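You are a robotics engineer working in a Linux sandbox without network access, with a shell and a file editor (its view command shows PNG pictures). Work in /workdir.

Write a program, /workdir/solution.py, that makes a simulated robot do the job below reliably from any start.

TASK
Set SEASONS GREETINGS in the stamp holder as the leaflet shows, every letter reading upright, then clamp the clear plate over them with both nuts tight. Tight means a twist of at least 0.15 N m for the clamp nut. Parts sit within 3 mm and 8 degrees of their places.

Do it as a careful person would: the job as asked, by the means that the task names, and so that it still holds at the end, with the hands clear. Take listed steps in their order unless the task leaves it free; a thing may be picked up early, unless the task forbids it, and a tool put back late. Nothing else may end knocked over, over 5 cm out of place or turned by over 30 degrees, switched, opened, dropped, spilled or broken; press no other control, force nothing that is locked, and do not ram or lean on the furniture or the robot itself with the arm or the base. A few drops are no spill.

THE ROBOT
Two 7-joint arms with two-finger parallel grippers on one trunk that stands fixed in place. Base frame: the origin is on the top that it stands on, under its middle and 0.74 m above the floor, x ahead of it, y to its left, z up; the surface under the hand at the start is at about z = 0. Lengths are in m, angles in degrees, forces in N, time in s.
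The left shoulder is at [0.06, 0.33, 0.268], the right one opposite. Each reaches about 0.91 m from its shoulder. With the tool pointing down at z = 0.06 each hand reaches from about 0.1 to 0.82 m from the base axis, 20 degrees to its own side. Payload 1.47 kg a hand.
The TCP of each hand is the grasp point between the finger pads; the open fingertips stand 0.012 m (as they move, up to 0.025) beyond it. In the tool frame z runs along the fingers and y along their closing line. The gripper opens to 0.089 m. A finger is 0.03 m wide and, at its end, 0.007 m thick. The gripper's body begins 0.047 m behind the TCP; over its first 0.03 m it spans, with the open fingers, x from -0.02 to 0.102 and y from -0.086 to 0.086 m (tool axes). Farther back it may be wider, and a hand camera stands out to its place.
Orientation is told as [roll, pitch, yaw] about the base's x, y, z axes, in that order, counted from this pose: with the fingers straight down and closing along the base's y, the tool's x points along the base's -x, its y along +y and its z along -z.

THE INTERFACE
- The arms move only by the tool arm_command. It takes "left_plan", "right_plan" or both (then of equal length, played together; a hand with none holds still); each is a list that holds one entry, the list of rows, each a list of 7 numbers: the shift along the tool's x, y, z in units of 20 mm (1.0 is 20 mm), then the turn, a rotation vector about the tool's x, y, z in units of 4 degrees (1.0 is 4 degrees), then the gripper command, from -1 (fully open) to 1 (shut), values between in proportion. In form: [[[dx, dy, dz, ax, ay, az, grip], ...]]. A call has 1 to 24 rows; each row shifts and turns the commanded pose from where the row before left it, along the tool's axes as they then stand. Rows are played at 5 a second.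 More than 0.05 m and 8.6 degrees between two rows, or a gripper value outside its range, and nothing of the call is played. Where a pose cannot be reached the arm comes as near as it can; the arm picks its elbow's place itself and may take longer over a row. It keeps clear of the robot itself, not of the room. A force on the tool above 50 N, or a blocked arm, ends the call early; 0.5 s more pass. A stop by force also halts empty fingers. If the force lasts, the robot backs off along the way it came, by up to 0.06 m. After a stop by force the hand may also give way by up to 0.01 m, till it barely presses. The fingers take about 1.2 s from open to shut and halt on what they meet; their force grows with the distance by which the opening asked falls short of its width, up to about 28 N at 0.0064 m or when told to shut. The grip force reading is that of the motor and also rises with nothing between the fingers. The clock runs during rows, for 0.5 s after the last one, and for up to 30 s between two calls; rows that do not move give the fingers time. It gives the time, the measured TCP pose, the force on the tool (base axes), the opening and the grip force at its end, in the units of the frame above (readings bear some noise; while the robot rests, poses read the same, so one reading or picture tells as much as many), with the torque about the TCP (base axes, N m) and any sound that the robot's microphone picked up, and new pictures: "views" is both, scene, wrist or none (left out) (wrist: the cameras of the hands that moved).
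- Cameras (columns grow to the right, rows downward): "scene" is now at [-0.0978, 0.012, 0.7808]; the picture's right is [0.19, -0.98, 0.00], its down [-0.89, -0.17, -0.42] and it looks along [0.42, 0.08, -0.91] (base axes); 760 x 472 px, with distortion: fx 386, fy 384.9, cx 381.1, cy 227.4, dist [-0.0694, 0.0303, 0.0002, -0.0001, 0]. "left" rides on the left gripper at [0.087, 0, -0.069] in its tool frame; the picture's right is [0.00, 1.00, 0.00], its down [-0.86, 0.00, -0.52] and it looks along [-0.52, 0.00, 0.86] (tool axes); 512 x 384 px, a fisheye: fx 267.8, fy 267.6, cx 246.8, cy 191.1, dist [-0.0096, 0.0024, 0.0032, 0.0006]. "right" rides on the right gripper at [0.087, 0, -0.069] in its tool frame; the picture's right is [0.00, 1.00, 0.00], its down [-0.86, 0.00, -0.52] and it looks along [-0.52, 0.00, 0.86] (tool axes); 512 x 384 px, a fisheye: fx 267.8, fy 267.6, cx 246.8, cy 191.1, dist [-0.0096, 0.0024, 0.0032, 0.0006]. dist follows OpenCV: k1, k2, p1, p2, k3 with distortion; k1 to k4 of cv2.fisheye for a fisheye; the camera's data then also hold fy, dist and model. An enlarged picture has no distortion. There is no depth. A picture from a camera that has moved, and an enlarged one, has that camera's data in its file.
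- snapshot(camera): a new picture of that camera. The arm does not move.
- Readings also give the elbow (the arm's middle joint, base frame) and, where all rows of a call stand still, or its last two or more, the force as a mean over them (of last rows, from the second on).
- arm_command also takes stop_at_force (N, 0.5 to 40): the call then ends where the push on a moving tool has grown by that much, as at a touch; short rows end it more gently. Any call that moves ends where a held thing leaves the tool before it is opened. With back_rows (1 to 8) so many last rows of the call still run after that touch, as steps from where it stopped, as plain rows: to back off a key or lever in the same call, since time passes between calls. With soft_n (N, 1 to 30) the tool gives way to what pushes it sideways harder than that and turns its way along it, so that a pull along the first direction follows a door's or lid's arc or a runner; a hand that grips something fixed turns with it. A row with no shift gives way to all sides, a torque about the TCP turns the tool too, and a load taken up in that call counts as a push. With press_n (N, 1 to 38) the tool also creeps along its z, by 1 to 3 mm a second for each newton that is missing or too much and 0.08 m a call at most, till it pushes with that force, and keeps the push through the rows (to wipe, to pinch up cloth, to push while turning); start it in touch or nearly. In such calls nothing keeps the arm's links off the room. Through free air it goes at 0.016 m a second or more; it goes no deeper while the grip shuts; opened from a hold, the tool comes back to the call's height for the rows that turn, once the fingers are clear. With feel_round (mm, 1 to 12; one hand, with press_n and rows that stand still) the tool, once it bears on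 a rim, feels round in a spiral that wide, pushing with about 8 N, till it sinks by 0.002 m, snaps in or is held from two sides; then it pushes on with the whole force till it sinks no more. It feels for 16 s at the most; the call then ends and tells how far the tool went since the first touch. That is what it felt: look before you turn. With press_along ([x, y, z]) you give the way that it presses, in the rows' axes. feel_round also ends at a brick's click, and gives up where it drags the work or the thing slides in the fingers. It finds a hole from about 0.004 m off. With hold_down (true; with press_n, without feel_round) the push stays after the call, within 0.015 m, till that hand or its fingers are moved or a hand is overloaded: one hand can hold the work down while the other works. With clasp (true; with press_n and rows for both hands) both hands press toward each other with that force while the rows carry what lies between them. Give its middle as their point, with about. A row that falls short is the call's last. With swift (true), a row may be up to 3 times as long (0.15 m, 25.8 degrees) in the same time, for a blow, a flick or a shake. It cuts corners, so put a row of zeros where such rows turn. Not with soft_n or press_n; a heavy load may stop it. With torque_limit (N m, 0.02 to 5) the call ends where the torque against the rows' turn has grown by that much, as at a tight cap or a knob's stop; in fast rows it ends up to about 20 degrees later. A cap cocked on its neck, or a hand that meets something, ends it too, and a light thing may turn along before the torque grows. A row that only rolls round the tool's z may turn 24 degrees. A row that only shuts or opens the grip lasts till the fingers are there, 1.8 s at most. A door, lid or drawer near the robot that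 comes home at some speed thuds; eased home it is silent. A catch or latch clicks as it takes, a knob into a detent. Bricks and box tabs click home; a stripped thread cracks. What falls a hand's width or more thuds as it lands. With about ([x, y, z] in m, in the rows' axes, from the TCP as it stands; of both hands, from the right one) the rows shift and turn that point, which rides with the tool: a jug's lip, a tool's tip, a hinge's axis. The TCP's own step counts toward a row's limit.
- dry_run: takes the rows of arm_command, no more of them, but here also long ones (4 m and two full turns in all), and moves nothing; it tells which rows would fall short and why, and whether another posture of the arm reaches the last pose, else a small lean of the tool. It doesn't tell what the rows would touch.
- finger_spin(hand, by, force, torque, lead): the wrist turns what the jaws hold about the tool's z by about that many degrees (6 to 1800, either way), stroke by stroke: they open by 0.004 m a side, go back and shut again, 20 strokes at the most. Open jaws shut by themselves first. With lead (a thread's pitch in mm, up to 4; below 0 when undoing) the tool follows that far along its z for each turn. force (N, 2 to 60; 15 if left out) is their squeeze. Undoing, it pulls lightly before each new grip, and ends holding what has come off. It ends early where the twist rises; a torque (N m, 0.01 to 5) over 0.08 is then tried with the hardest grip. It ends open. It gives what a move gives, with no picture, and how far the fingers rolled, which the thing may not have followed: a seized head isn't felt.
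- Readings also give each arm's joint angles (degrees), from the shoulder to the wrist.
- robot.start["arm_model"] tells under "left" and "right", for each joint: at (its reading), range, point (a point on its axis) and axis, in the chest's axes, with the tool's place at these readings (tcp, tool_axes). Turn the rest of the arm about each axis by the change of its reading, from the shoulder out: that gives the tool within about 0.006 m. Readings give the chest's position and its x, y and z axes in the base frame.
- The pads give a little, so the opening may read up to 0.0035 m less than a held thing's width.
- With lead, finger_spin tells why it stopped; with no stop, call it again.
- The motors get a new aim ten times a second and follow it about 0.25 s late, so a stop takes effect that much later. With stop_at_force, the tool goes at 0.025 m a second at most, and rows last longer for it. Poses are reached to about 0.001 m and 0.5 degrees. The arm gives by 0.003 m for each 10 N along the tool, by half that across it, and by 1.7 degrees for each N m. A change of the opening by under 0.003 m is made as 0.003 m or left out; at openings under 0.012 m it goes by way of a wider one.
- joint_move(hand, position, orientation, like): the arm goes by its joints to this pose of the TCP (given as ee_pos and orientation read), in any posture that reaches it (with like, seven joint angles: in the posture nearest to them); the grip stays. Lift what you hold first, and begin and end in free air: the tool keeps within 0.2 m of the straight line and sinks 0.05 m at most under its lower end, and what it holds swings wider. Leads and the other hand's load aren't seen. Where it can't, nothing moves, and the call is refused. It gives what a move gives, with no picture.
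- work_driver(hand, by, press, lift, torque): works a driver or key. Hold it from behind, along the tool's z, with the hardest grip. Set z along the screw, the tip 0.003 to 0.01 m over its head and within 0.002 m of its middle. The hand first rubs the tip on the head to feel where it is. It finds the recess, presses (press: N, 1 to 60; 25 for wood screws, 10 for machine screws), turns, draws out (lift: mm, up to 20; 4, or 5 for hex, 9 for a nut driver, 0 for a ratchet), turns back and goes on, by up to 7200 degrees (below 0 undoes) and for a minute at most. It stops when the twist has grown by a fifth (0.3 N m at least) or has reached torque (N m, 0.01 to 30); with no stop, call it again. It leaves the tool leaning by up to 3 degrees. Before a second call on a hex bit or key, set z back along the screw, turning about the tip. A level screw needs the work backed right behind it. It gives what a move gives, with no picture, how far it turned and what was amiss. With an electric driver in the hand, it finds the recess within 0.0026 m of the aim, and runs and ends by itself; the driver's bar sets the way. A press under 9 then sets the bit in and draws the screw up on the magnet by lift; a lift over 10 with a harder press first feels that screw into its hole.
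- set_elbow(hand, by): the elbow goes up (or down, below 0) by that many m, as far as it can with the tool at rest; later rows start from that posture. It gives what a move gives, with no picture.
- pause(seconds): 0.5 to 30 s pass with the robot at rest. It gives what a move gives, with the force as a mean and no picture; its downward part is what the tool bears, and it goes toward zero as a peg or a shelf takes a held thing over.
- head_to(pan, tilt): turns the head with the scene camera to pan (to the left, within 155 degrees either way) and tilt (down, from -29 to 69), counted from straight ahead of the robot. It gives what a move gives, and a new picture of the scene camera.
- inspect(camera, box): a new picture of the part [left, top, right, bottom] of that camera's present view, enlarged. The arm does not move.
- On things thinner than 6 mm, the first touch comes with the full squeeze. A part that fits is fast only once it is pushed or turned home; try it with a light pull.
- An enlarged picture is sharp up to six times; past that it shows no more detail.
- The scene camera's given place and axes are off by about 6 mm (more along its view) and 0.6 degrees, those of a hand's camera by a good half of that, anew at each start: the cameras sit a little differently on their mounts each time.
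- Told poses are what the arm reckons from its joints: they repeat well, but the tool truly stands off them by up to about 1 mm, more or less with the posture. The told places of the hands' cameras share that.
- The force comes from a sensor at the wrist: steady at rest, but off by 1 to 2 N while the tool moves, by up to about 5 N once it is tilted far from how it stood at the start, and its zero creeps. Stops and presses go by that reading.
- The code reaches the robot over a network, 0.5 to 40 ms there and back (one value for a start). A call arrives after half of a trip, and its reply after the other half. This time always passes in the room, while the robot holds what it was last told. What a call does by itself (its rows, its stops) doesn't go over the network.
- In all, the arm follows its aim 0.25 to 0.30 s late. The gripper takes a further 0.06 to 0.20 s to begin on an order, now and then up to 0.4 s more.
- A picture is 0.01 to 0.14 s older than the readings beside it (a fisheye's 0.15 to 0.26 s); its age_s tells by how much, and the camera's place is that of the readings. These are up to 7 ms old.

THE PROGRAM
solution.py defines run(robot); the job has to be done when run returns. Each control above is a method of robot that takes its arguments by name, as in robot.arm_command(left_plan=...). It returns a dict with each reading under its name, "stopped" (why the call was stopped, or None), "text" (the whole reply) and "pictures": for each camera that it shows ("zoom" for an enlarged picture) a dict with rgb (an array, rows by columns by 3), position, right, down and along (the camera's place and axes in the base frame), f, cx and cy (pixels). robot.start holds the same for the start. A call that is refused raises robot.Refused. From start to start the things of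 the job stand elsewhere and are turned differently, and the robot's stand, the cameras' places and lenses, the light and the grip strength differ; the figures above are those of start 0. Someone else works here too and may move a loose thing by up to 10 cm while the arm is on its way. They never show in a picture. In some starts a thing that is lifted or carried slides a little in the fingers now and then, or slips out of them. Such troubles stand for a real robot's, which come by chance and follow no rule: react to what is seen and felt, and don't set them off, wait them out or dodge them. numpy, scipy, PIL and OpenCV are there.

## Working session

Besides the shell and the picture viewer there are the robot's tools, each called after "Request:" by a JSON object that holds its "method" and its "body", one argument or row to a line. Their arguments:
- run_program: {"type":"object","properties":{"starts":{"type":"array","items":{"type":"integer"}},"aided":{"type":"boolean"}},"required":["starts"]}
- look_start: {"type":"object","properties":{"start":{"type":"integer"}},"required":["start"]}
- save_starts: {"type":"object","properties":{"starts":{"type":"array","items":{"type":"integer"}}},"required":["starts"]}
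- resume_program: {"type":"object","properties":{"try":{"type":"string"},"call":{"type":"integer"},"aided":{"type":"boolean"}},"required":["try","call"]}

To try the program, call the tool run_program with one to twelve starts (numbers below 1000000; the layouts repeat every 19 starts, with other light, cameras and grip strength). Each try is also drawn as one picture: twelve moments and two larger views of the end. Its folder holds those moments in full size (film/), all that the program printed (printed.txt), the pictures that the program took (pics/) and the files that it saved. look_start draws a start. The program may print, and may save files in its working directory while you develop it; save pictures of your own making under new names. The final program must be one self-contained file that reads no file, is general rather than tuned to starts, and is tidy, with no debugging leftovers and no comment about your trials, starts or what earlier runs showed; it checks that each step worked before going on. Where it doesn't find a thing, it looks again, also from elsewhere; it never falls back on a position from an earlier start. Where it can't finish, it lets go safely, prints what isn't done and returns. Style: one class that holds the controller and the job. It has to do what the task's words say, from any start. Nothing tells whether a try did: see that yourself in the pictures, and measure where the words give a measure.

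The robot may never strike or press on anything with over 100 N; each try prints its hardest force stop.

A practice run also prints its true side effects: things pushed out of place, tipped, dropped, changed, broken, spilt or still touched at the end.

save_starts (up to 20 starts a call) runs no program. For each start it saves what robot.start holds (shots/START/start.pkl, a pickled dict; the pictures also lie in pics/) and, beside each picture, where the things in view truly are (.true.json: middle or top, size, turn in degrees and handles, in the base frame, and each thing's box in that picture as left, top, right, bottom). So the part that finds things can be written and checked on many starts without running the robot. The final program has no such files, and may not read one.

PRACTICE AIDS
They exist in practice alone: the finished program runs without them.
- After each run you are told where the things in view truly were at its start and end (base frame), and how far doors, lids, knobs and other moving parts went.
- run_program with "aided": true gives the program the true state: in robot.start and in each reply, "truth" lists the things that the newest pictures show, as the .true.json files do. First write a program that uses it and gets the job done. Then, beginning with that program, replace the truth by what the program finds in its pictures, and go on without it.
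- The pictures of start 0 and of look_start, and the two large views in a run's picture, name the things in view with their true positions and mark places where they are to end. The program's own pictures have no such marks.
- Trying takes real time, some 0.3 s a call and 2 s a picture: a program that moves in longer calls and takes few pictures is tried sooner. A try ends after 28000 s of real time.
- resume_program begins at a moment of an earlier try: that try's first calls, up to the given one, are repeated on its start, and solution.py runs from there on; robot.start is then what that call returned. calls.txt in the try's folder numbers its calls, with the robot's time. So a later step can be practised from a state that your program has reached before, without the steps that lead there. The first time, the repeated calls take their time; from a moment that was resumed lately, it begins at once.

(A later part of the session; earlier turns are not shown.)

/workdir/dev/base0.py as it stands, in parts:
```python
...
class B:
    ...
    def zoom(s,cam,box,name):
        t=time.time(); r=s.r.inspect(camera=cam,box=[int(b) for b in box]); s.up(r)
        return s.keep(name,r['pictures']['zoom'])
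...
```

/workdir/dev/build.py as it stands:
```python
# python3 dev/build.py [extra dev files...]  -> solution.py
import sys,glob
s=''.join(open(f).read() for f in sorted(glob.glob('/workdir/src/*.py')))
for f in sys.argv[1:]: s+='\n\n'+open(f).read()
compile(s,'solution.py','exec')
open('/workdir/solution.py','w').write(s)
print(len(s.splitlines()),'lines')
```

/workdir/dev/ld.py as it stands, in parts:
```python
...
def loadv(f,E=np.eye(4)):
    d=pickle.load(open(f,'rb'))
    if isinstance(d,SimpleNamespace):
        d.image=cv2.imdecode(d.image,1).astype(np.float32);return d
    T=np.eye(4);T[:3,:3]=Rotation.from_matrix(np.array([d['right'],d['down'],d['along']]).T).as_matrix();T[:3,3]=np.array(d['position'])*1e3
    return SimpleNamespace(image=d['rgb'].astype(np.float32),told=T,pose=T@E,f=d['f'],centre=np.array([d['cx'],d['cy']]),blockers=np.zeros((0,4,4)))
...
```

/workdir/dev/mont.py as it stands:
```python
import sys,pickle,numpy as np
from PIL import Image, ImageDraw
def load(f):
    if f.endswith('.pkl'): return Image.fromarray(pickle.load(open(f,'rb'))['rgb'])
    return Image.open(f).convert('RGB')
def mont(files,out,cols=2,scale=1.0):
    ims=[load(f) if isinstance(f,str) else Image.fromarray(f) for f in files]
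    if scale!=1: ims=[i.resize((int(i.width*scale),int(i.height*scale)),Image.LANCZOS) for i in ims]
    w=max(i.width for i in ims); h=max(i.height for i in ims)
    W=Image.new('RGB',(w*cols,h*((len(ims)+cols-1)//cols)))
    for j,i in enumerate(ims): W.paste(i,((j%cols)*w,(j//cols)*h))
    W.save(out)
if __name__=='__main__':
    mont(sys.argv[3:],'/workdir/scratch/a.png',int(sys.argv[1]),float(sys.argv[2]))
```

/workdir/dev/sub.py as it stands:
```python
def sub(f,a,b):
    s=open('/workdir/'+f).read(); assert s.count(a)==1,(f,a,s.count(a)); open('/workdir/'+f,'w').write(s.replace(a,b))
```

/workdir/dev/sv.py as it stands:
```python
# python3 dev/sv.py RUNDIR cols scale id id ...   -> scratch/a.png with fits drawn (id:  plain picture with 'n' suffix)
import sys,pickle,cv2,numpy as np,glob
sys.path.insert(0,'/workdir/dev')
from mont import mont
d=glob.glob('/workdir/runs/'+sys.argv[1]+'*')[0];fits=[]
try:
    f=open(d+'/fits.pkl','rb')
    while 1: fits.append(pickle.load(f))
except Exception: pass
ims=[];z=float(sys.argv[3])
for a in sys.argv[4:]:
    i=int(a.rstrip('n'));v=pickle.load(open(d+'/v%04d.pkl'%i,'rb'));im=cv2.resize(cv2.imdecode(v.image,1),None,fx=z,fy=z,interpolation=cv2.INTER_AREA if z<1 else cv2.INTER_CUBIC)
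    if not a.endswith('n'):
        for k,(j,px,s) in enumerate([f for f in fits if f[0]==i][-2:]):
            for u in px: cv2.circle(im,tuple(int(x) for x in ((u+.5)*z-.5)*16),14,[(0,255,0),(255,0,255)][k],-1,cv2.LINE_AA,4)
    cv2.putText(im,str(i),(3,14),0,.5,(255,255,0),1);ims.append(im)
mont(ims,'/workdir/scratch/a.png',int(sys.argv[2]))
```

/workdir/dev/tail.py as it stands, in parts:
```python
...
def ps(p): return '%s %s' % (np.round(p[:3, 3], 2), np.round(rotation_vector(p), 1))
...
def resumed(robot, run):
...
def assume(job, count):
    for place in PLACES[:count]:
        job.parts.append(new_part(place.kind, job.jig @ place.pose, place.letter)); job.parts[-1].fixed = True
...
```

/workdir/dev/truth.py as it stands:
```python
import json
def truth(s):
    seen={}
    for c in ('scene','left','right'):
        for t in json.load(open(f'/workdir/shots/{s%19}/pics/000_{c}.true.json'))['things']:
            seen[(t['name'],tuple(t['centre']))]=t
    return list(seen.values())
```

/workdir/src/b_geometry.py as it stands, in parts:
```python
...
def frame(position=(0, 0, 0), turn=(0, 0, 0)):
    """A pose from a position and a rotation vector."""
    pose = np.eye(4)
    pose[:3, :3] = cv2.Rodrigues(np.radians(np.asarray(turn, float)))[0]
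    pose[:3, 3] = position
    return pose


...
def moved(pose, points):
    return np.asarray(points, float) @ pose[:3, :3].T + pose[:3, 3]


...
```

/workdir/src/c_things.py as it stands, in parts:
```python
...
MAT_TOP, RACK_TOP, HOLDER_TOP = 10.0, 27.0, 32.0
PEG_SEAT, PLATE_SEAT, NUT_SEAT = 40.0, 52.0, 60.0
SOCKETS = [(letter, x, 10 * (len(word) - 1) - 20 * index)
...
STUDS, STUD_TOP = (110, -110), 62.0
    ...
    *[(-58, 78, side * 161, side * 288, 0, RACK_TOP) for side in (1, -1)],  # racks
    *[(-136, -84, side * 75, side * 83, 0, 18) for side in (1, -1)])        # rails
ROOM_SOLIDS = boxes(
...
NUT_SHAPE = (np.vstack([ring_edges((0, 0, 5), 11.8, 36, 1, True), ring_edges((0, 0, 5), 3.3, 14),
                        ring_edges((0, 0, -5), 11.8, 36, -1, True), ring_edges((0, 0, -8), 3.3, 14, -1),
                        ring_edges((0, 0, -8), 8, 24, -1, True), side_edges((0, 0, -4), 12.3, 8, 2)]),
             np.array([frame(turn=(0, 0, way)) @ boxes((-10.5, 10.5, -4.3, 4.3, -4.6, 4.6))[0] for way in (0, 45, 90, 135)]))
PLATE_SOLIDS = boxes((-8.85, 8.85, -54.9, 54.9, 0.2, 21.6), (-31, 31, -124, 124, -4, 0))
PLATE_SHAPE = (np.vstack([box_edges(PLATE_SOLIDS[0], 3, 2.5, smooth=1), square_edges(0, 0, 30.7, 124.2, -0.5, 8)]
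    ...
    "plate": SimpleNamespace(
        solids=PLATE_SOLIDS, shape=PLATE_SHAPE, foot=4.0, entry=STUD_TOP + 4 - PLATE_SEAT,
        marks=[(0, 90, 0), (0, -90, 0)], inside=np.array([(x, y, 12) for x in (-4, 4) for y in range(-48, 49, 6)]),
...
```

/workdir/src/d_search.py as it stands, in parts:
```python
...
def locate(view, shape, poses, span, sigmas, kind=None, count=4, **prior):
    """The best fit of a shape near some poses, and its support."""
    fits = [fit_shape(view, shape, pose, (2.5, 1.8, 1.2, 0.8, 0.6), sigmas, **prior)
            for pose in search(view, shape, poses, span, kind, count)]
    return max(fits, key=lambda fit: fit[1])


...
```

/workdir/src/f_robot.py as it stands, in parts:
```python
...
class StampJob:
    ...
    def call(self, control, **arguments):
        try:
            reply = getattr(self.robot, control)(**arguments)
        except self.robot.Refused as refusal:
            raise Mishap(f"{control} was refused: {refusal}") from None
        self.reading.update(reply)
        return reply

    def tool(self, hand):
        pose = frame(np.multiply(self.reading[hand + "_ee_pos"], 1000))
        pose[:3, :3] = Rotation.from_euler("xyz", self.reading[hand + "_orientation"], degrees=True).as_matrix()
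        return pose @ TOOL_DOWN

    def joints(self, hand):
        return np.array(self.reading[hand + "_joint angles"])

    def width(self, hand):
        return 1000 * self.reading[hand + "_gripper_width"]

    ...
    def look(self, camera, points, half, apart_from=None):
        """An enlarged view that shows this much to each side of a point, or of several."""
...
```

```bash
cd /workdir; grep -v "glide.*[0-9] $" runs/023*/log.txt | cut -c1-260 | head -60
```

```text
 418.4     3 c2   travel left [300. 380. 440.] [-11. -39.  -0. 115.  -0. 104. -12.]
 418.4    13 c11 survey plate(148,191,9) nut(119,-154,8) nut(132,-21,8)
 418.4    13 c11 plan plate ('right', None, [148.0, 191.0, 9.0], 'tilt 28/30', [5.5, -0.0, 27.5], ('aside', [230.0, 11.0, 22.0], 0))
 425.6    17 c13   travel right [175. 182.  75.] [ 66.  25.   2. 112.  36.  52.  58.]
 426.6    19 c15     locate v15 sup 0.88 [146.09 187.78  13.59] [-2.3 -2.9 74.2]
 426.6    19 c15 measure plate None [146.09 187.78  13.59] [-2.3 -2.9 74.2] tilt 3 
 426.6    19 c15 plan plate ('right', None, [146.0, 188.0, 14.0], 'tilt 27/30', [5.5, -0.0, 27.5], ('aside', [230.0, 11.0, 22.0], 0))
 439.6    32 c23   travel right [160.  20. 100.] [ 75.  14.   3. 122.  -6.  74.  -8.]
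 441.0    34 c25     fit v25 sup 0.65 [159.39  11.07  41.99] [ -0.2  -0.2 179.5]
 441.0    35 c25     locate v25 sup 0.72 [159.32  11.38  41.87] [ -0.1  -0.3 179.4]
 441.0    35 c25     locate v25 sup 0.71 [159.33  11.38  41.75] [ -0.   -0.4 179.4]
 441.0    35 c25 held shift [ 0.76 -0.3   0.16] [0.1 0.1 0.4] goal [0. 0. 0.] 
 445.6    39 c28   stopped arm_command stopped in row 4 (right hand): the force on the tool changed [[-0.5, 0.4, 0.5], [-0.1, 0.3, 0.3]]
 445.6    39 c28   glide right err [-0.   0.4  2.1] [-0.  -0.  -0.1] z 51.2 F [-0.1, 0.3, 0.3] w 18.1 STOP
 448.2    42 c31     locate v31 sup 0.85 [230.03  10.75  22.54] [  0.3   0.2 179.6]
 448.2    42 c31     fit v31 sup 0.85 [230.04  10.75  22.54] [  0.3   0.2 179.6]
 448.2    42 c31 measure plate None [230.04  10.75  22.54] [  0.3   0.2 179.6] tilt 0 
 448.2    42 c31 plan plate ('right', None, [230.0, 11.0, 23.0], 'tilt 0/0', [-15.0, -0.0, 29.0], 'FINAL')
 449.8    43 c32   travel right [230.  26.  97.] [ 63.  -1.   1. 143.   1.  39. -26.]
 450.8    45 c34     locate v34 sup 0.76 [230.11  10.45  22.01] [ -0.6   0.5 179.5]
 450.8    45 c34 measure plate None [230.11  10.45  22.01] [ -0.6   0.5 179.5] tilt 1 
 450.8    45 c34 plan plate ('right', None, [230.0, 10.0, 22.0], 'tilt 1/0', [-15.0, -0.0, 29.0], 'FINAL')
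 458.2    51 c39   travel right [270.  26. 145.] [ 60.  -4.  -0. 137.   0.  47. -30.]
 459.6    53 c41     fit v41 sup 0.71 [270.02  10.38  86.18] [ -1.1  -0.1 179.9]
 459.6    53 c41     fit v41 sup 0.26 [339.3   10.34   0.08] [-0.  -0.  -0.1]
 459.6    53 c41 held shift [ 0.03 -0.13 -0.38] [-0.4  0.   0.3] goal [-0.6   0.03  0.08] 
 468.1    64 c47     locate v47 sup 0.60 [339.58  10.31  53.39] [  0.1  -0.2 179.7]
 468.1    64 c47     fit v47 sup 0.61 [339.54  10.35  53.36] [  0.1  -0.2 179.7]
 468.1    64 c47 measure plate None [339.54  10.35  53.36] [  0.1  -0.2 179.7] tilt 0 
 468.1    66 c47 plan nut ('left', None, [132.0, -21.0, 8.0], 'tilt 8/7', [0.0, -0.0, 23.5], ('aside', [205.0, -24.0, 18.0], 0))
 473.0    69 c49   travel right [ 300. -350.  440.] [ -4. -40.  -0. 116.  -0. 104.  -5.]
 477.3    71 c52   travel left [141. -21.  76.] [ 73.  -3.   1. 148.  12.  38.  64.]
 478.2    73 c54     locate v54 sup 0.92 [132.35 -22.49   8.27] [ 0.4 -0.8  7.4]
 478.2    73 c54     locate v54 sup 0.91 [132.4  -22.51   8.32] [ 0.1 -0.6  0. ]
 478.2    73 c54     locate v54 sup 0.61 [132.44 -22.51   8.38] [-179.9   -0.    -1. ]
 478.2    73 c54     locate v54 sup 0.93 [132.56 -22.48   8.5 ] [  0.8  -0.5 -60.5]
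 478.2    73 c54     fit v54 sup 0.90 [132.11 -22.51   8.02] [ 0.  -0.   0.2]
 478.2    73 c54 measure nut None [132.11 -22.51   8.02] [ 0.  -0.   0.2] tilt 0 
 478.2    75 c54 plan nut ('left', None, [132.0, -23.0, 8.0], 'tilt 7/7', [0.0, -0.0, 23.5], ('aside', [205.0, -24.0, 18.0], 0))
 487.9    82 c59   travel left [208. -24.  91.] [ 66.  -1.  -2. 142.  11.  42.  56.]
 489.1    84 c61     fit v61 sup 0.93 [204.67 -24.67  37.55] [ 0.  -0.2  0.1]
 489.1    84 c61 held shift [0.01 0.27 0.16] [-0.1  0.3  0. ] goal [0. 0. 0.] 
 491.6    87 c63   stopped arm_command stopped in row 4 (left hand): the force on the tool changed  [[-0.5, 0.2, 1.1], [-0.1, -0.2, 0.6]]
 491.6    87 c63   glide left err [0.4 0.  1.6] [ 0.  -0.2 -0.3] z 41.5 F [-0.5, 0.2, 1.1] w 24.8 STOP
 494.2    90 c66     locate v66 sup 0.90 [205.7  -24.49  18.55] [ 0.2 -1.1  7.7]
 494.2    90 c66     locate v66 sup 0.84 [205.6  -24.52  18.42] [ 0.  -0.4  0. ]
 494.2    90 c66     locate v66 sup 0.55 [205.56 -24.52  18.3 ] [179.9   0.   -0.3]
 494.2    91 c66     locate v66 sup 0.85 [205.75 -24.52  18.6 ] [   1.2   -0.4 -119.5]
 494.2    91 c66     fit v66 sup 0.83 [205.29 -24.52  18.09] [ 0.  -0.   0.1]
 494.2    91 c66 measure nut None [205.29 -24.52  18.09] [ 0.  -0.   0.1] tilt 0 
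 494.2    91 c66 plan nut ('right', None, [205.0, -25.0, 18.0], 'tilt 0/0', [0.0, -0.0, 21.5], 'FINAL')
 498.2    93 c68   travel left [300. 380. 440.] [-11. -39.  -0. 115.  -0. 104. -11.]
 500.4    94 c69   travel right [205. -25.  85.] [ 62. -10.   3. 155.   1.  36.  64.]
 501.4    96 c71     locate v71 sup 0.88 [206.13 -24.07  19.52] [-0.2 -1.  -0.4]
 501.4    96 c71     locate v71 sup 0.86 [206.04 -24.07  19.39] [-0.1 -0.4 -0. ]
 501.4    96 c71     locate v71 sup 0.51 [206.25 -24.09  19.45] [-179.8    0.     1.8]
 501.4    96 c71     locate v71 sup 0.89 [206.04 -24.11  19.39] [-1.3 -0.7 60. ]
 501.4    96 c71     fit v71 sup 0.81 [205.23 -24.05  18.22] [ 0. -0. -0.]
 501.4    96 c71 measure nut None [205.23 -24.05  18.22] [ 0. -0. -0.] tilt 0 
 501.4    97 c71 plan nut ('right', None, [205.0, -24.0, 18.0], 'tilt 0/0', [0.0, -0.0, 21.5], 'FINAL')
```

```bash
cd /workdir; sed -n '/c41 held/,/c47 measure/p' runs/023*/log.txt | cut -c1-200; tail -14 runs/023*/log.txt | cut -c1-200; tail -4 runs/023*/calls.txt;  python3 dev/sv.py 023 3 1.25 34 41 47 $(ls runs/023*/v*.pkl | sed 's/.*v0*//;s/.pkl//' | tail -2)
```

```text
 459.6    53 c41 held shift [ 0.03 -0.13 -0.38] [-0.4  0.   0.3] goal [-0.6   0.03  0.08] 
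 461.4    55 c42   glide right err [ 0.6 -0.1  0.3] [-0.  -0.1 -0.1] z 114.8 F [-0.3, -0.3, -1.0] w 18.1 
 462.6    56 c43   glide right err [-0.  -0.2 -0.6] [-0.  -0.1 -0.1] z 97.9 F [0.1, 0.0, -0.4] w 18.1 
 465.3    60 c44   glide right err [0.5 0.4 3.1] [-0.2  0.1 -0.2] z 82.1 F [0.3, -1.0, 3.6] w 18.1 
 468.1    63 c46   glide right err [-0.7 -0.4 -2.6] [0.1 0.4 0. ] z 124.5 F [-0.1, -0.2, 0.0] w 28.4 
 468.1    64 c47     locate v47 sup 0.60 [339.58  10.31  53.39] [  0.1  -0.2 179.7]
 468.1    64 c47     fit v47 sup 0.61 [339.54  10.35  53.36] [  0.1  -0.2 179.7]
 468.1    64 c47 measure plate None [339.54  10.35  53.36] [  0.1  -0.2 179.7] tilt 0 
 501.4    97 c71 plan nut ('right', None, [205.0, -24.0, 18.0], 'tilt 0/0', [0.0, -0.0, 21.5], 'FINAL')
 503.3    98 c72   glide right err [-0.1 -0.4 -0. ] [-0.   0.1 -0.2] z 61.7 F [-0.3, -0.1, 0.3] w 34.3 
 505.3    99 c73   glide right err [ 0.3 -0.   0.2] [-0.   0.1 -0.2] z 39.9 F [-0.2, -0.5, 0.4] w 34.3 
 508.4   101 c75   glide right err [-0.1  0.1  0.2] [-0.  0.  0.] z 110.0 F [-0.3, 0.1, 0.0] w 24.8 
 510.1   102 c76   travel right [340. 120. 142.] [ 56.  17.   2. 110.  -1.  53.  89.]
 511.4   104 c77   glide right err [ 0.1 -0.   0.1] [ 0.1  0.2 -0.3] z 111.8 F [-0.2, 0.0, 0.3] w 24.8 
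 511.4   104 c78     fit v78 sup 0.93 [340.12 120.28  90.36] [  0.2   0.5 -30.4]
 511.4   104 c78     fit v78 sup 0.27 [338.94   9.62   0.1 ] [-0.  -0.  -0.1]
 511.4   104 c78 held shift [ 0.04  0.11 -0.23] [ 0.1 -0.3 -0. ] goal [-0.97 -0.68  0.1 ] 
 512.6   106 c79   glide right err [ 0.1 -0.2 -0.3] [-0.1 -0.1  0.3] z 95.2 F [-0.1, 0.1, 0.3] w 24.8 
 515.5   111 c80   stopped arm_command stopped in row 12 (right hand): the force on the tool change [[-0.4, 0.2, 0.1], [-0.1, 0.0, 0.5]]
 515.5   111 c80   glide right err [0.1 0.2 3.2] [-0.1 -0.1  0.1] z 88.7 F [-0.1, 0.0, 0.5] w 24.8 STOP
 515.5   111 c80 nut at [339.32 119.81  67.25] [ -0.1  -0.2 -30. ] goal [339.17 119.62  60.09] [ -0.   -0.  -30.1]
 515.5   112 c81 MISHAP in fill stop
380 511.4 s inspect
381 512.6 s arm_command
382 515.5 s arm_command
383 515.5 s inspect
```

View /workdir/scratch/a.png

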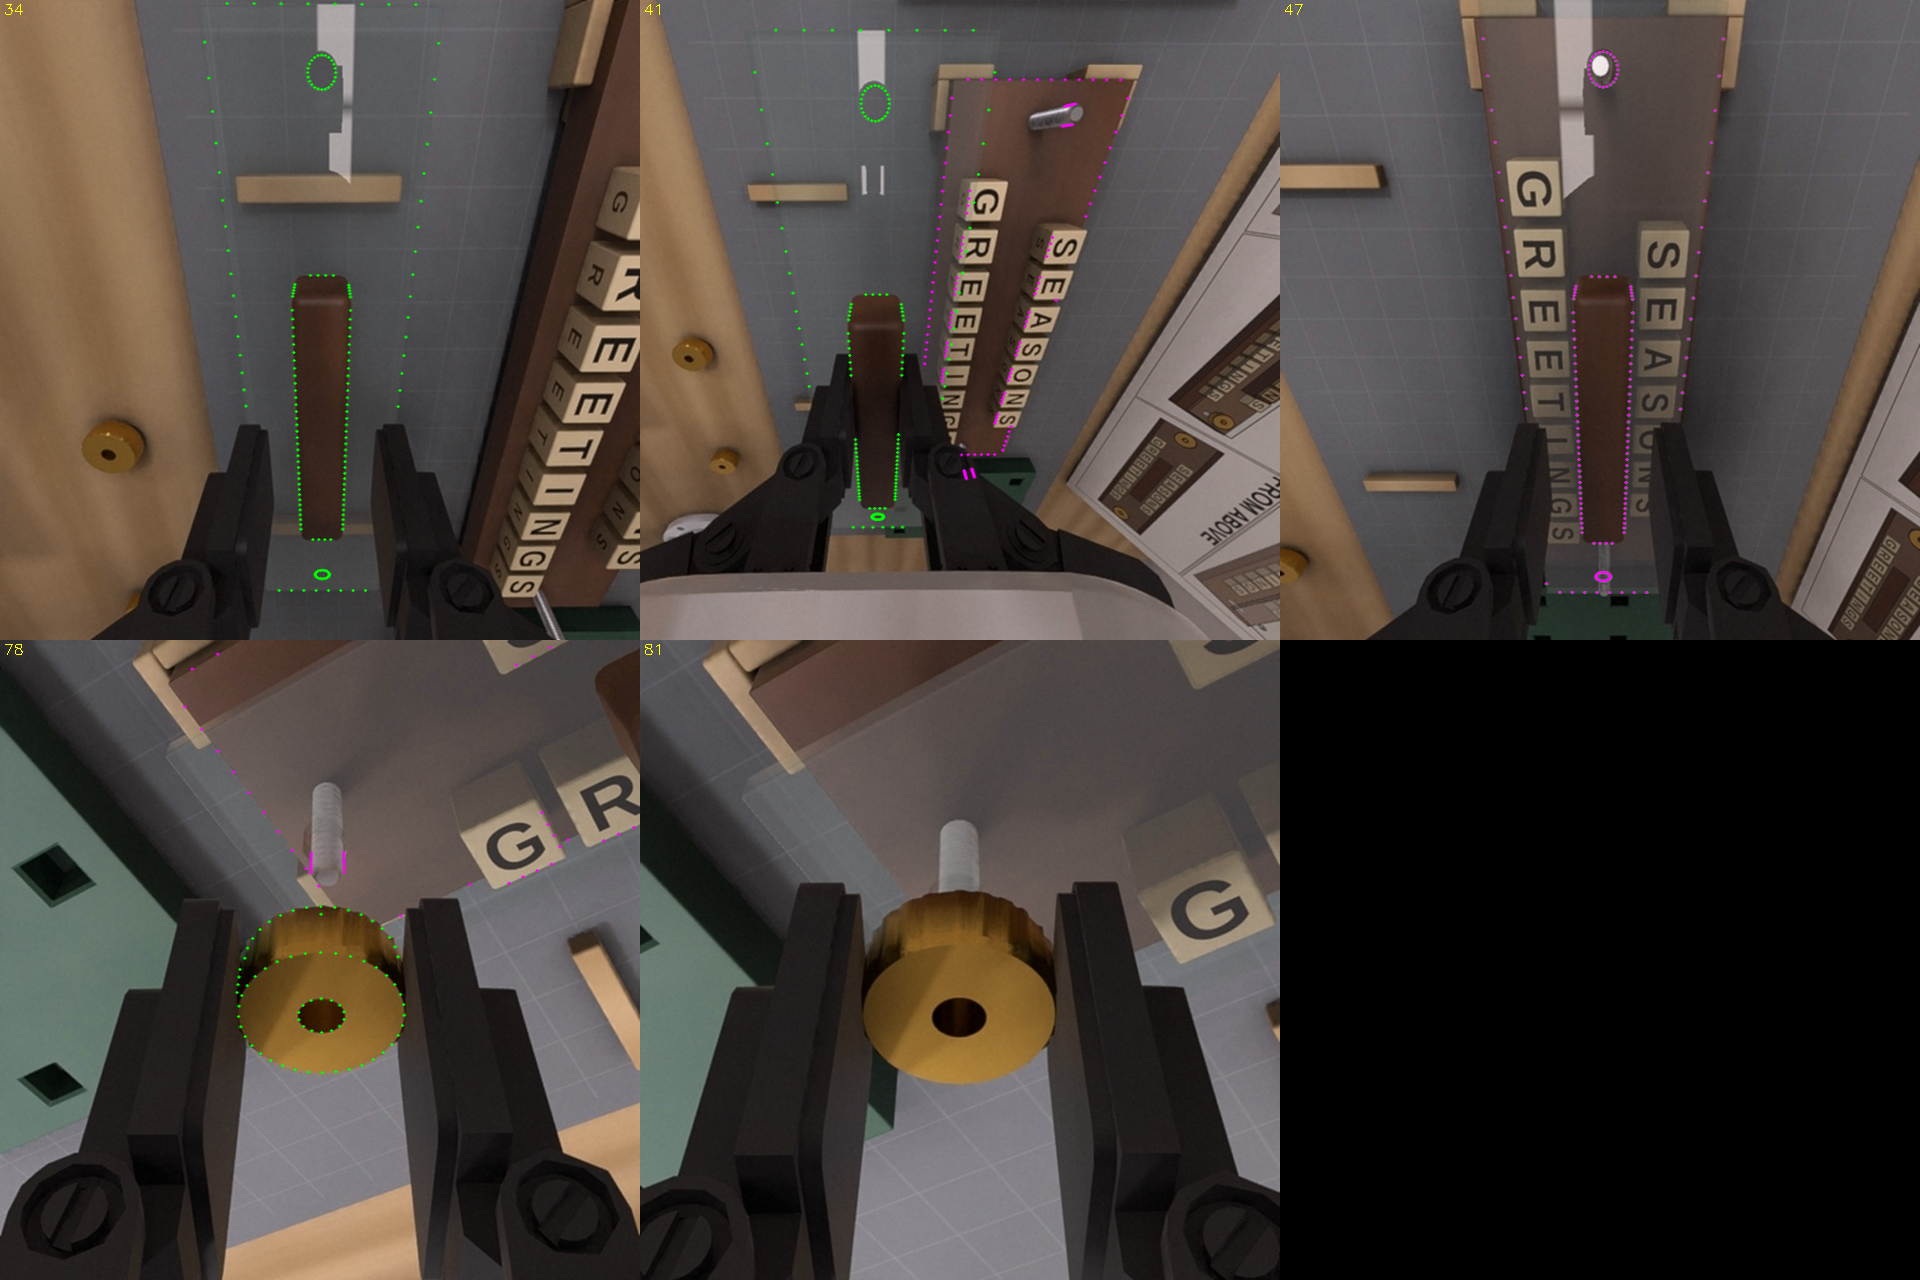

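```bash
cd /workdir; python3 - <<'E'
exec(open('dev/sub.py').read())
f='src/c_things.py'
sub(f,"PEG_SEAT, PLATE_SEAT, NUT_SEAT = 40.0, 52.0, 60.0","PEG_SEAT, PLATE_SEAT, NUT_SEAT = 40.0, 53.0, 61.0")
sub(f,"side * 75, side * 83, 0, 18)","side * 75, side * 83, 0, 17)")
sub(f,"(-31, 31, -124, 124, -4, 0))","(-31, 31, -124, 124, -5, 0))")
sub(f,"foot=4.0, entry=STUD_TOP + 4 - PLATE_SEAT","foot=5.0, entry=STUD_TOP + 5 - PLATE_SEAT")
E
cat > dev/x6.py <<'E'
def run(robot):
    job = resumed(robot, '013'); assume(job, 17)
    hand = 'right'; job.openings[hand] = 0
    def st(n): print(n, ps(job.tool(hand)), job.joints(hand)[6], job.width(hand), job.reading[hand + '_ft_force'], job.reading[hand + '_torque'])
    st('start')
    for k in range(5):
        r = job.call('finger_spin', hand=hand, by=(360, 720, 1800, 720, 360)[k], force=15, lead=1.0, torque=0.25)
        st('spin')
        job.look(hand, moved(job.jig, (0, 110, 62)), 30)
E
python3 dev/build.py dev/tail.py dev/x6.py
```

```text
1537 lines
```

Request:
{"method": "resume_program", "body": {
  "try": "023_start0",
  "call": 383
}}

```text
start 0: the program ran to its end; ended at 742 s after 12 calls; force stops 0; side effects: none; picture: runs/024_start0/film.png
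truly, at the start (base frame, m): peg letter s middle [0.399, 0.128, 0.028], turned -3.0 degrees; peg letter e middle [0.293, 0.307, 0.028], turned 160.0 degrees; peg letter a middle [0.233, -0.286, 0.028], turned 174.0 degrees; peg letter s middle [0.405, 0.187, 0.032], turned -90.0 degrees; peg letter o middle [0.306, -0.309, 0.028], turned 4.0 degrees; peg letter n middle [0.442, -0.265, 0.028], turned 29.0 degrees; peg letter s middle [0.445, -0.21, 0.028], turned -90.0 degrees; peg letter g middle [0.231, 0.303, 0.028], turned -90.0 degrees; peg letter r middle [0.423, -0.043, 0.028], turned 175.0 degrees; peg letter e middle [0.374, -0.301, 0.028], turned -45.0 degrees; peg letter e middle [0.371, 0.329, 0.028], turned -65.0 degrees; peg letter t middle [0.405, 0.235, 0.032], turned -180.0 degrees; peg letter i middle [0.259, -0.03, 0.028], turned -91.0 degrees; peg letter n middle [0.441, 0.272, 0.028], turned 37.0 degrees; peg letter g middle [0.254, -0.151, 0.028], turned -65.0 degrees; peg letter s middle [0.28, -0.101, 0.028], turned -173.0 degrees
truly, at the end (base frame, m): peg letter s middle [0.361, 0.009, 0.031], turned -90.0 degrees; peg letter e middle [0.361, 0.05, 0.031], turned -90.0 degrees; peg letter a middle [0.361, 0.03, 0.031], turned -90.0 degrees; peg letter s middle [0.319, -0.071, 0.031], turned -90.0 degrees; peg letter o middle [0.36, -0.01, 0.031], turned 90.0 degrees; peg letter n middle [0.361, -0.031, 0.031], turned 90.0 degrees; peg letter s middle [0.361, 0.069, 0.031], turned -90.0 degrees; peg letter g middle [0.319, -0.051, 0.031], turned -90.0 degrees; peg letter r middle [0.319, 0.07, 0.031], turned -90.0 degrees; peg letter e middle [0.319, 0.029, 0.031], turned -90.0 degrees; peg letter e middle [0.319, 0.049, 0.031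], turned -90.0 degrees; peg letter t middle [0.319, 0.01, 0.031], turned -90.0 degrees; peg letter i middle [0.319, -0.01, 0.031], turned -90.0 degrees; peg letter n middle [0.319, -0.031, 0.031], turned -90.0 degrees; peg letter g middle [0.319, 0.089, 0.03], turned -90.0 degrees; peg letter s middle [0.36, -0.051, 0.031], turned -90.0 degrees
start [339.6 119.6  88.6] [173.6 -46.8   0.6] 89.7 24.8 [0.0, -0.1, 0.3] [0.04, 0.01, -0.03]
spin [338.9 120.5  87.5] [173.2 -46.2   0.3] 90.6 37.5 [0.2, 0.2, 0.0] [-0.02, 0.03, -0.01]
spin [340.1 120.3  85.5] [172.3 -47.6   0.7] 92.7 37.5 [-0.2, -0.2, -0.2] [0.05, -0.03, -0.02]
spin [339.9 121.2  82.7] [ 113.9 -138.1    1.6] 158.8 37.5 [0.4, 0.0, 0.2] [0.02, 0.07, -0.03]
spin [340.  121.4  81.2] [ 113.3 -138.1    1.3] 158.7 37.5 [0.0, -0.1, -0.2] [0.02, 0.01, -0.03]
spin [339.9 120.7  81.3] [ 112.7 -138.     1.3] 158.7 37.5 [0.1, -0.4, -0.3] [0.07, 0.01, -0.03]
```

```bash
cd /workdir; cat runs/024*/log.txt | cut -c1-560 | head -30; python3 dev/sv.py 024 5 0.7 $(ls runs/024*/v*.pkl | sed 's/.*v0*//;s/.pkl//' | tail -5)
```

```text
 546.0   130 c2   text fingers rolled: 360.0 | strokes: 3
 597.3   219 c4   text fingers rolled: 720.0 | strokes: 5
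 662.1   340 c6   text fingers rolled: 970.0 | strokes: 6
 713.6   436 c8   text fingers rolled: 720.0 | strokes: 5
 742.5   479 c10   text fingers rolled: 360.0 | strokes: 3
```

View /workdir/scratch/a.png

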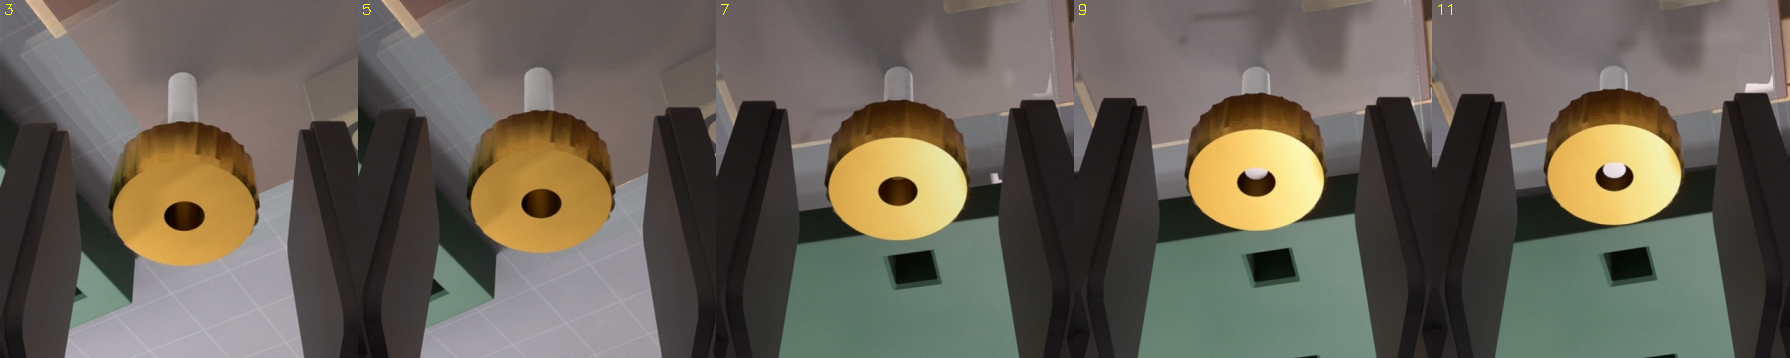

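```bash
cd /workdir; cat > dev/m21.py <<'E'
exec(open('/workdir/dev/ld.py').read())
D=glob.glob('/workdir/runs/%s*'%sys.argv[1])[0]
for f in sorted(glob.glob(D+'/v*.pkl')):
    v=loadv(f);p=moved(v.jig,(-.5,110,63))
    pose,s=locate(v,NUT_SHAPE,[frame(p)],8,(4,4,6,1,1,1),'nut')
    d=pose[:3,3]-v.pose[:3,3];t=np.dot(np.array([339.6,120.2])-v.pose[:2,3],d[:2])/np.dot(d[:2],d[:2])
    print(f[-8:],'%.2f'%s,pose[:3,3],'on axis z %.2f'%(v.pose[2,3]+t*d[2]),'tool',v.tool[:3,3])
E
python3 dev/m21.py 024; cat runs/024*/calls.txt | tail -12; ls runs/024*
```

```text
0003.pkl 0.89 [339.64 119.77  66.59] on axis z 66.33 tool [338.9 120.5  87.5]
0005.pkl 0.86 [340.45 119.57  64.71] on axis z 63.59 tool [340.1 120.3  85.5]
0007.pkl 0.87 [339.75 119.63  62.06] on axis z 61.49 tool [339.9 121.2  82.7]
0009.pkl 0.88 [339.59 119.49  59.88] on axis z 59.10 tool [340.  121.4  81.2]
0011.pkl 0.86 [339.44 119.35  59.01] on axis z 58.04 tool [339.9 120.7  81.3]
384 516.5 s pause
385 517.5 s head_to
386 546.0 s finger_spin
387 546.0 s inspect
388 597.3 s finger_spin
389 597.3 s inspect
390 662.1 s finger_spin
391 662.1 s inspect
392 713.6 s finger_spin
393 713.6 s inspect
394 742.5 s finger_spin
395 742.5 s inspect
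calls.txt
film
film.png
log.txt
pics
prepared.pkl
printed.txt
solution.py
v0003.pkl
v0005.pkl
v0007.pkl
v0009.pkl
v0011.pkl
```

```bash
cd /workdir; python3 - <<'E'
import cv2,glob
im=cv2.imread(sorted(glob.glob('runs/024_start0/film/*'))[-1]);print(im.shape)
f=cv2.imread('runs/024_start0/film.png')[600:]
cv2.imwrite('scratch/a.png',f)
E
ls start0/pics; ls runs/002_start0/pics | head -20
```

```text
(400, 640, 3)
000_left.json
000_left.png
000_right.json
000_right.png
000_scene.json
000_scene.png
000_left.json
000_left.png
000_right.json
000_right.png
000_scene.json
000_scene.png
001_zoom.json
001_zoom.png
002_zoom.json
002_zoom.png
003_zoom.json
003_zoom.png
004_zoom.json
004_zoom.png
005_zoom.json
005_zoom.png
006_zoom.json
006_zoom.png
007_zoom.json
007_zoom.png
```

View /workdir/scratch/a.png

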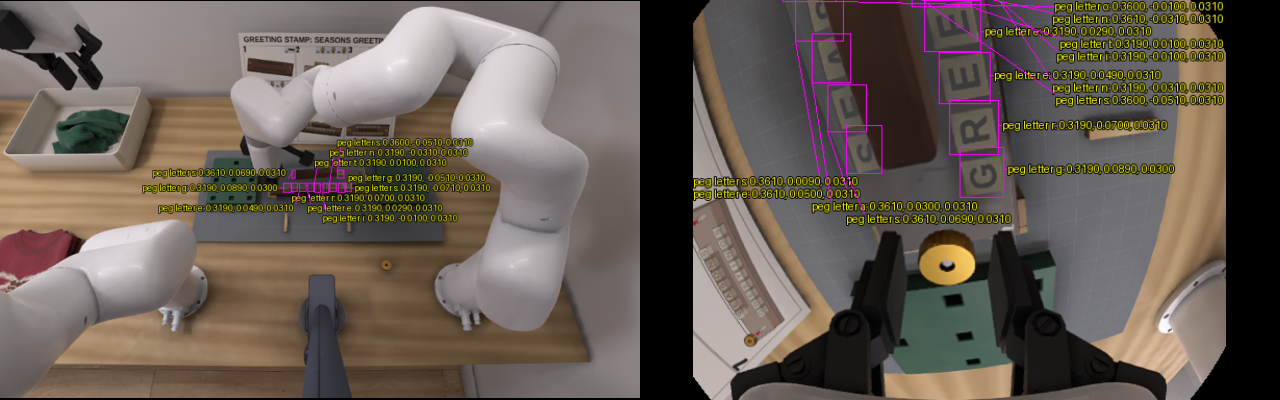

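```bash
cd /workdir; python3 - <<'E'
import cv2,glob,sys
sys.path.insert(0,'dev')
from mont import mont
fs=sorted(glob.glob('runs/002_start0/pics/*zoom.png'))
print(len(fs))
mont([cv2.imread(f) for f in fs[:4]],'scratch/a.png',2)
im=cv2.imread('scratch/a.png');cv2.imwrite('scratch/a.png',im[...,::-1])
E
```

```text
14
```

View /workdir/scratch/a.png

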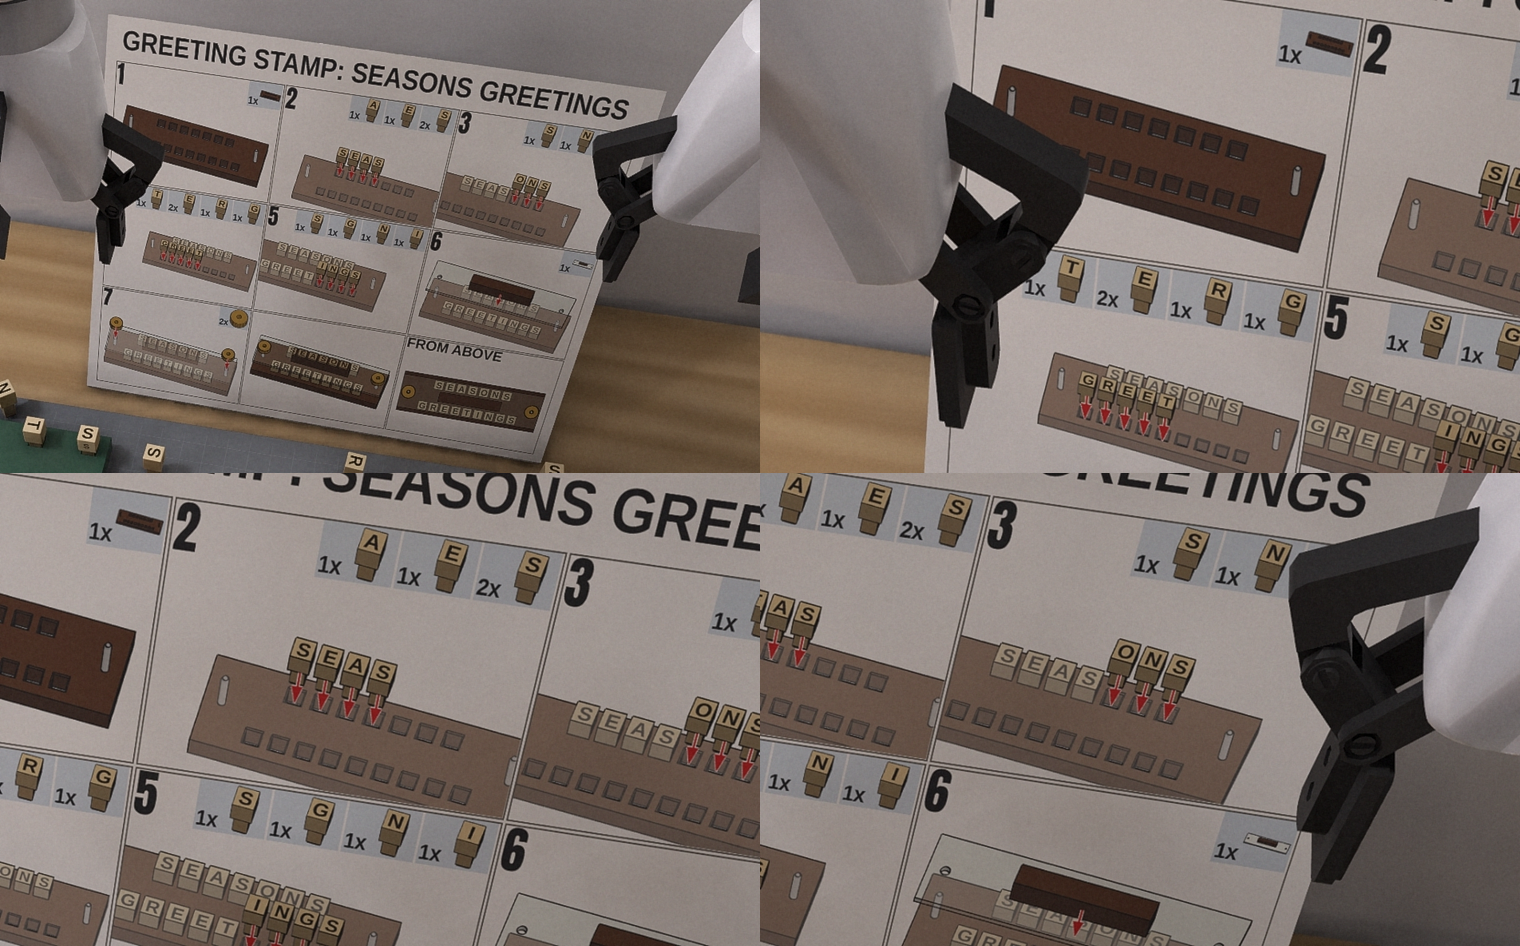

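```bash
cd /workdir; cat > dev/x6.py <<'E'
def run(robot):
    print({k: v for k, v in robot.start.items() if not k.startswith(('left_', 'chest', 'pict', 'arm_model', 'head'))})
E
python3 dev/build.py dev/tail.py dev/x6.py
```

```text
1530 lines
```

Request:
{"method": "resume_program", "body": {
  "try": "024_start0",
  "call": 390
}}

```text
start 0: the program ran to its end; ended at 662 s after 0 calls; force stops 0; side effects: none; picture: runs/025_start0/film.png
truly, at the start (base frame, m): peg letter s middle [0.399, 0.128, 0.028], turned -3.0 degrees; peg letter e middle [0.293, 0.307, 0.028], turned 160.0 degrees; peg letter a middle [0.233, -0.286, 0.028], turned 174.0 degrees; peg letter s middle [0.405, 0.187, 0.032], turned -90.0 degrees; peg letter o middle [0.306, -0.309, 0.028], turned 4.0 degrees; peg letter n middle [0.442, -0.265, 0.028], turned 29.0 degrees; peg letter s middle [0.445, -0.21, 0.028], turned -90.0 degrees; peg letter g middle [0.231, 0.303, 0.028], turned -90.0 degrees; peg letter r middle [0.423, -0.043, 0.028], turned 175.0 degrees; peg letter e middle [0.374, -0.301, 0.028], turned -45.0 degrees; peg letter e middle [0.371, 0.329, 0.028], turned -65.0 degrees; peg letter t middle [0.405, 0.235, 0.032], turned -180.0 degrees; peg letter i middle [0.259, -0.03, 0.028], turned -91.0 degrees; peg letter n middle [0.441, 0.272, 0.028], turned 37.0 degrees; peg letter g middle [0.254, -0.151, 0.028], turned -65.0 degrees; peg letter s middle [0.28, -0.101, 0.028], turned -173.0 degrees
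truly, at the end (base frame, m): peg letter s middle [0.361, 0.009, 0.031], turned -90.0 degrees; peg letter e middle [0.361, 0.05, 0.031], turned -90.0 degrees; peg letter a middle [0.361, 0.03, 0.031], turned -90.0 degrees; peg letter s middle [0.319, -0.07, 0.031], turned -91.0 degrees; peg letter o middle [0.361, -0.01, 0.031], turned 90.0 degrees; peg letter n middle [0.361, -0.031, 0.031], turned 90.0 degrees; peg letter s middle [0.361, 0.069, 0.031], turned -90.0 degrees; peg letter g middle [0.319, -0.051, 0.031], turned -90.0 degrees; peg letter r middle [0.32, 0.07, 0.031], turned -90.0 degrees; peg letter e middle [0.32, 0.029, 0.031], turned -90.0 degrees; peg letter e middle [0.319, 0.049, 0.031], turned -90.0 degrees; peg letter t middle [0.319, 0.01, 0.031], turned -90.0 degrees; peg letter i middle [0.319, -0.01, 0.031], turned -90.0 degrees; peg letter n middle [0.319, -0.031, 0.031], turned -90.0 degrees; peg letter g middle [0.32, 0.09, 0.031], turned -90.0 degrees; peg letter s middle [0.361, -0.051, 0.031], turned -91.0 degrees
{'stopped': None, 'text': 'clock: 662.1\nleft_ee_pos: [0.3007, 0.3801, 0.4398]\nleft_orientation: [0.1, -0.2, -179.9]\nleft_ft_force: [-0.6, -0.2, 0.3]\nleft_mean force: [-0.57, -0.2, 0.31]\nleft_torque: [0.03, -0.1, 0.0]\nleft_gripper_width: 0.0348\nleft_finger_force: 0.0\nleft_joint angles: [-11.0, -38.9, -0.4, 114.9, -0.2, 104.2, -11.4]\nleft_elbow: [-0.0799, 0.303, 0.5291]\nright_ee_pos: [0.3399, 0.1212, 0.0826]\nright_orientation: [-0.2, 1.4, 79.0]\nright_ft_force: [0.4, 0.0, 0.2]\nright_mean force: [0.22, -0.01, 0.03]\nright_torque: [0.02, 0.07, -0.03]\nright_gripper_width: 0.0375\nright_finger_force: 0.0\nright_joint angles: [61.4, 23.0, -3.2, 111.8, 0.8, 46.5, 158.8]\nright_elbow: [0.141, -0.1882, 0.517]\nchest position: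 [-0.0, 0.0001, 0.2678]\nchest axes: [[1.0, 0.0, 0.0], [0.0, 1.0, 0.0], [0.0, 0.0, 1.0]]\nhead pan, tilt: [0.1, 62.0]\nfingers rolled: 970.0\nstrokes: 6', 'clock': 662.1, 'right_ee_pos': [0.3399, 0.1212, 0.0826], 'right_orientation': [-0.2, 1.4, 79.0], 'right_ft_force': [0.4, 0.0, 0.2], 'right_mean force': [0.22, -0.01, 0.03], 'right_torque': [0.02, 0.07, -0.03], 'right_gripper_width': 0.0375, 'right_finger_force': 0.0, 'right_joint angles': [61.4, 23.0, -3.2, 111.8, 0.8, 46.5, 158.8], 'right_elbow': [0.141, -0.1882, 0.517], 'fingers rolled': 970.0, 'strokes': 6}
```

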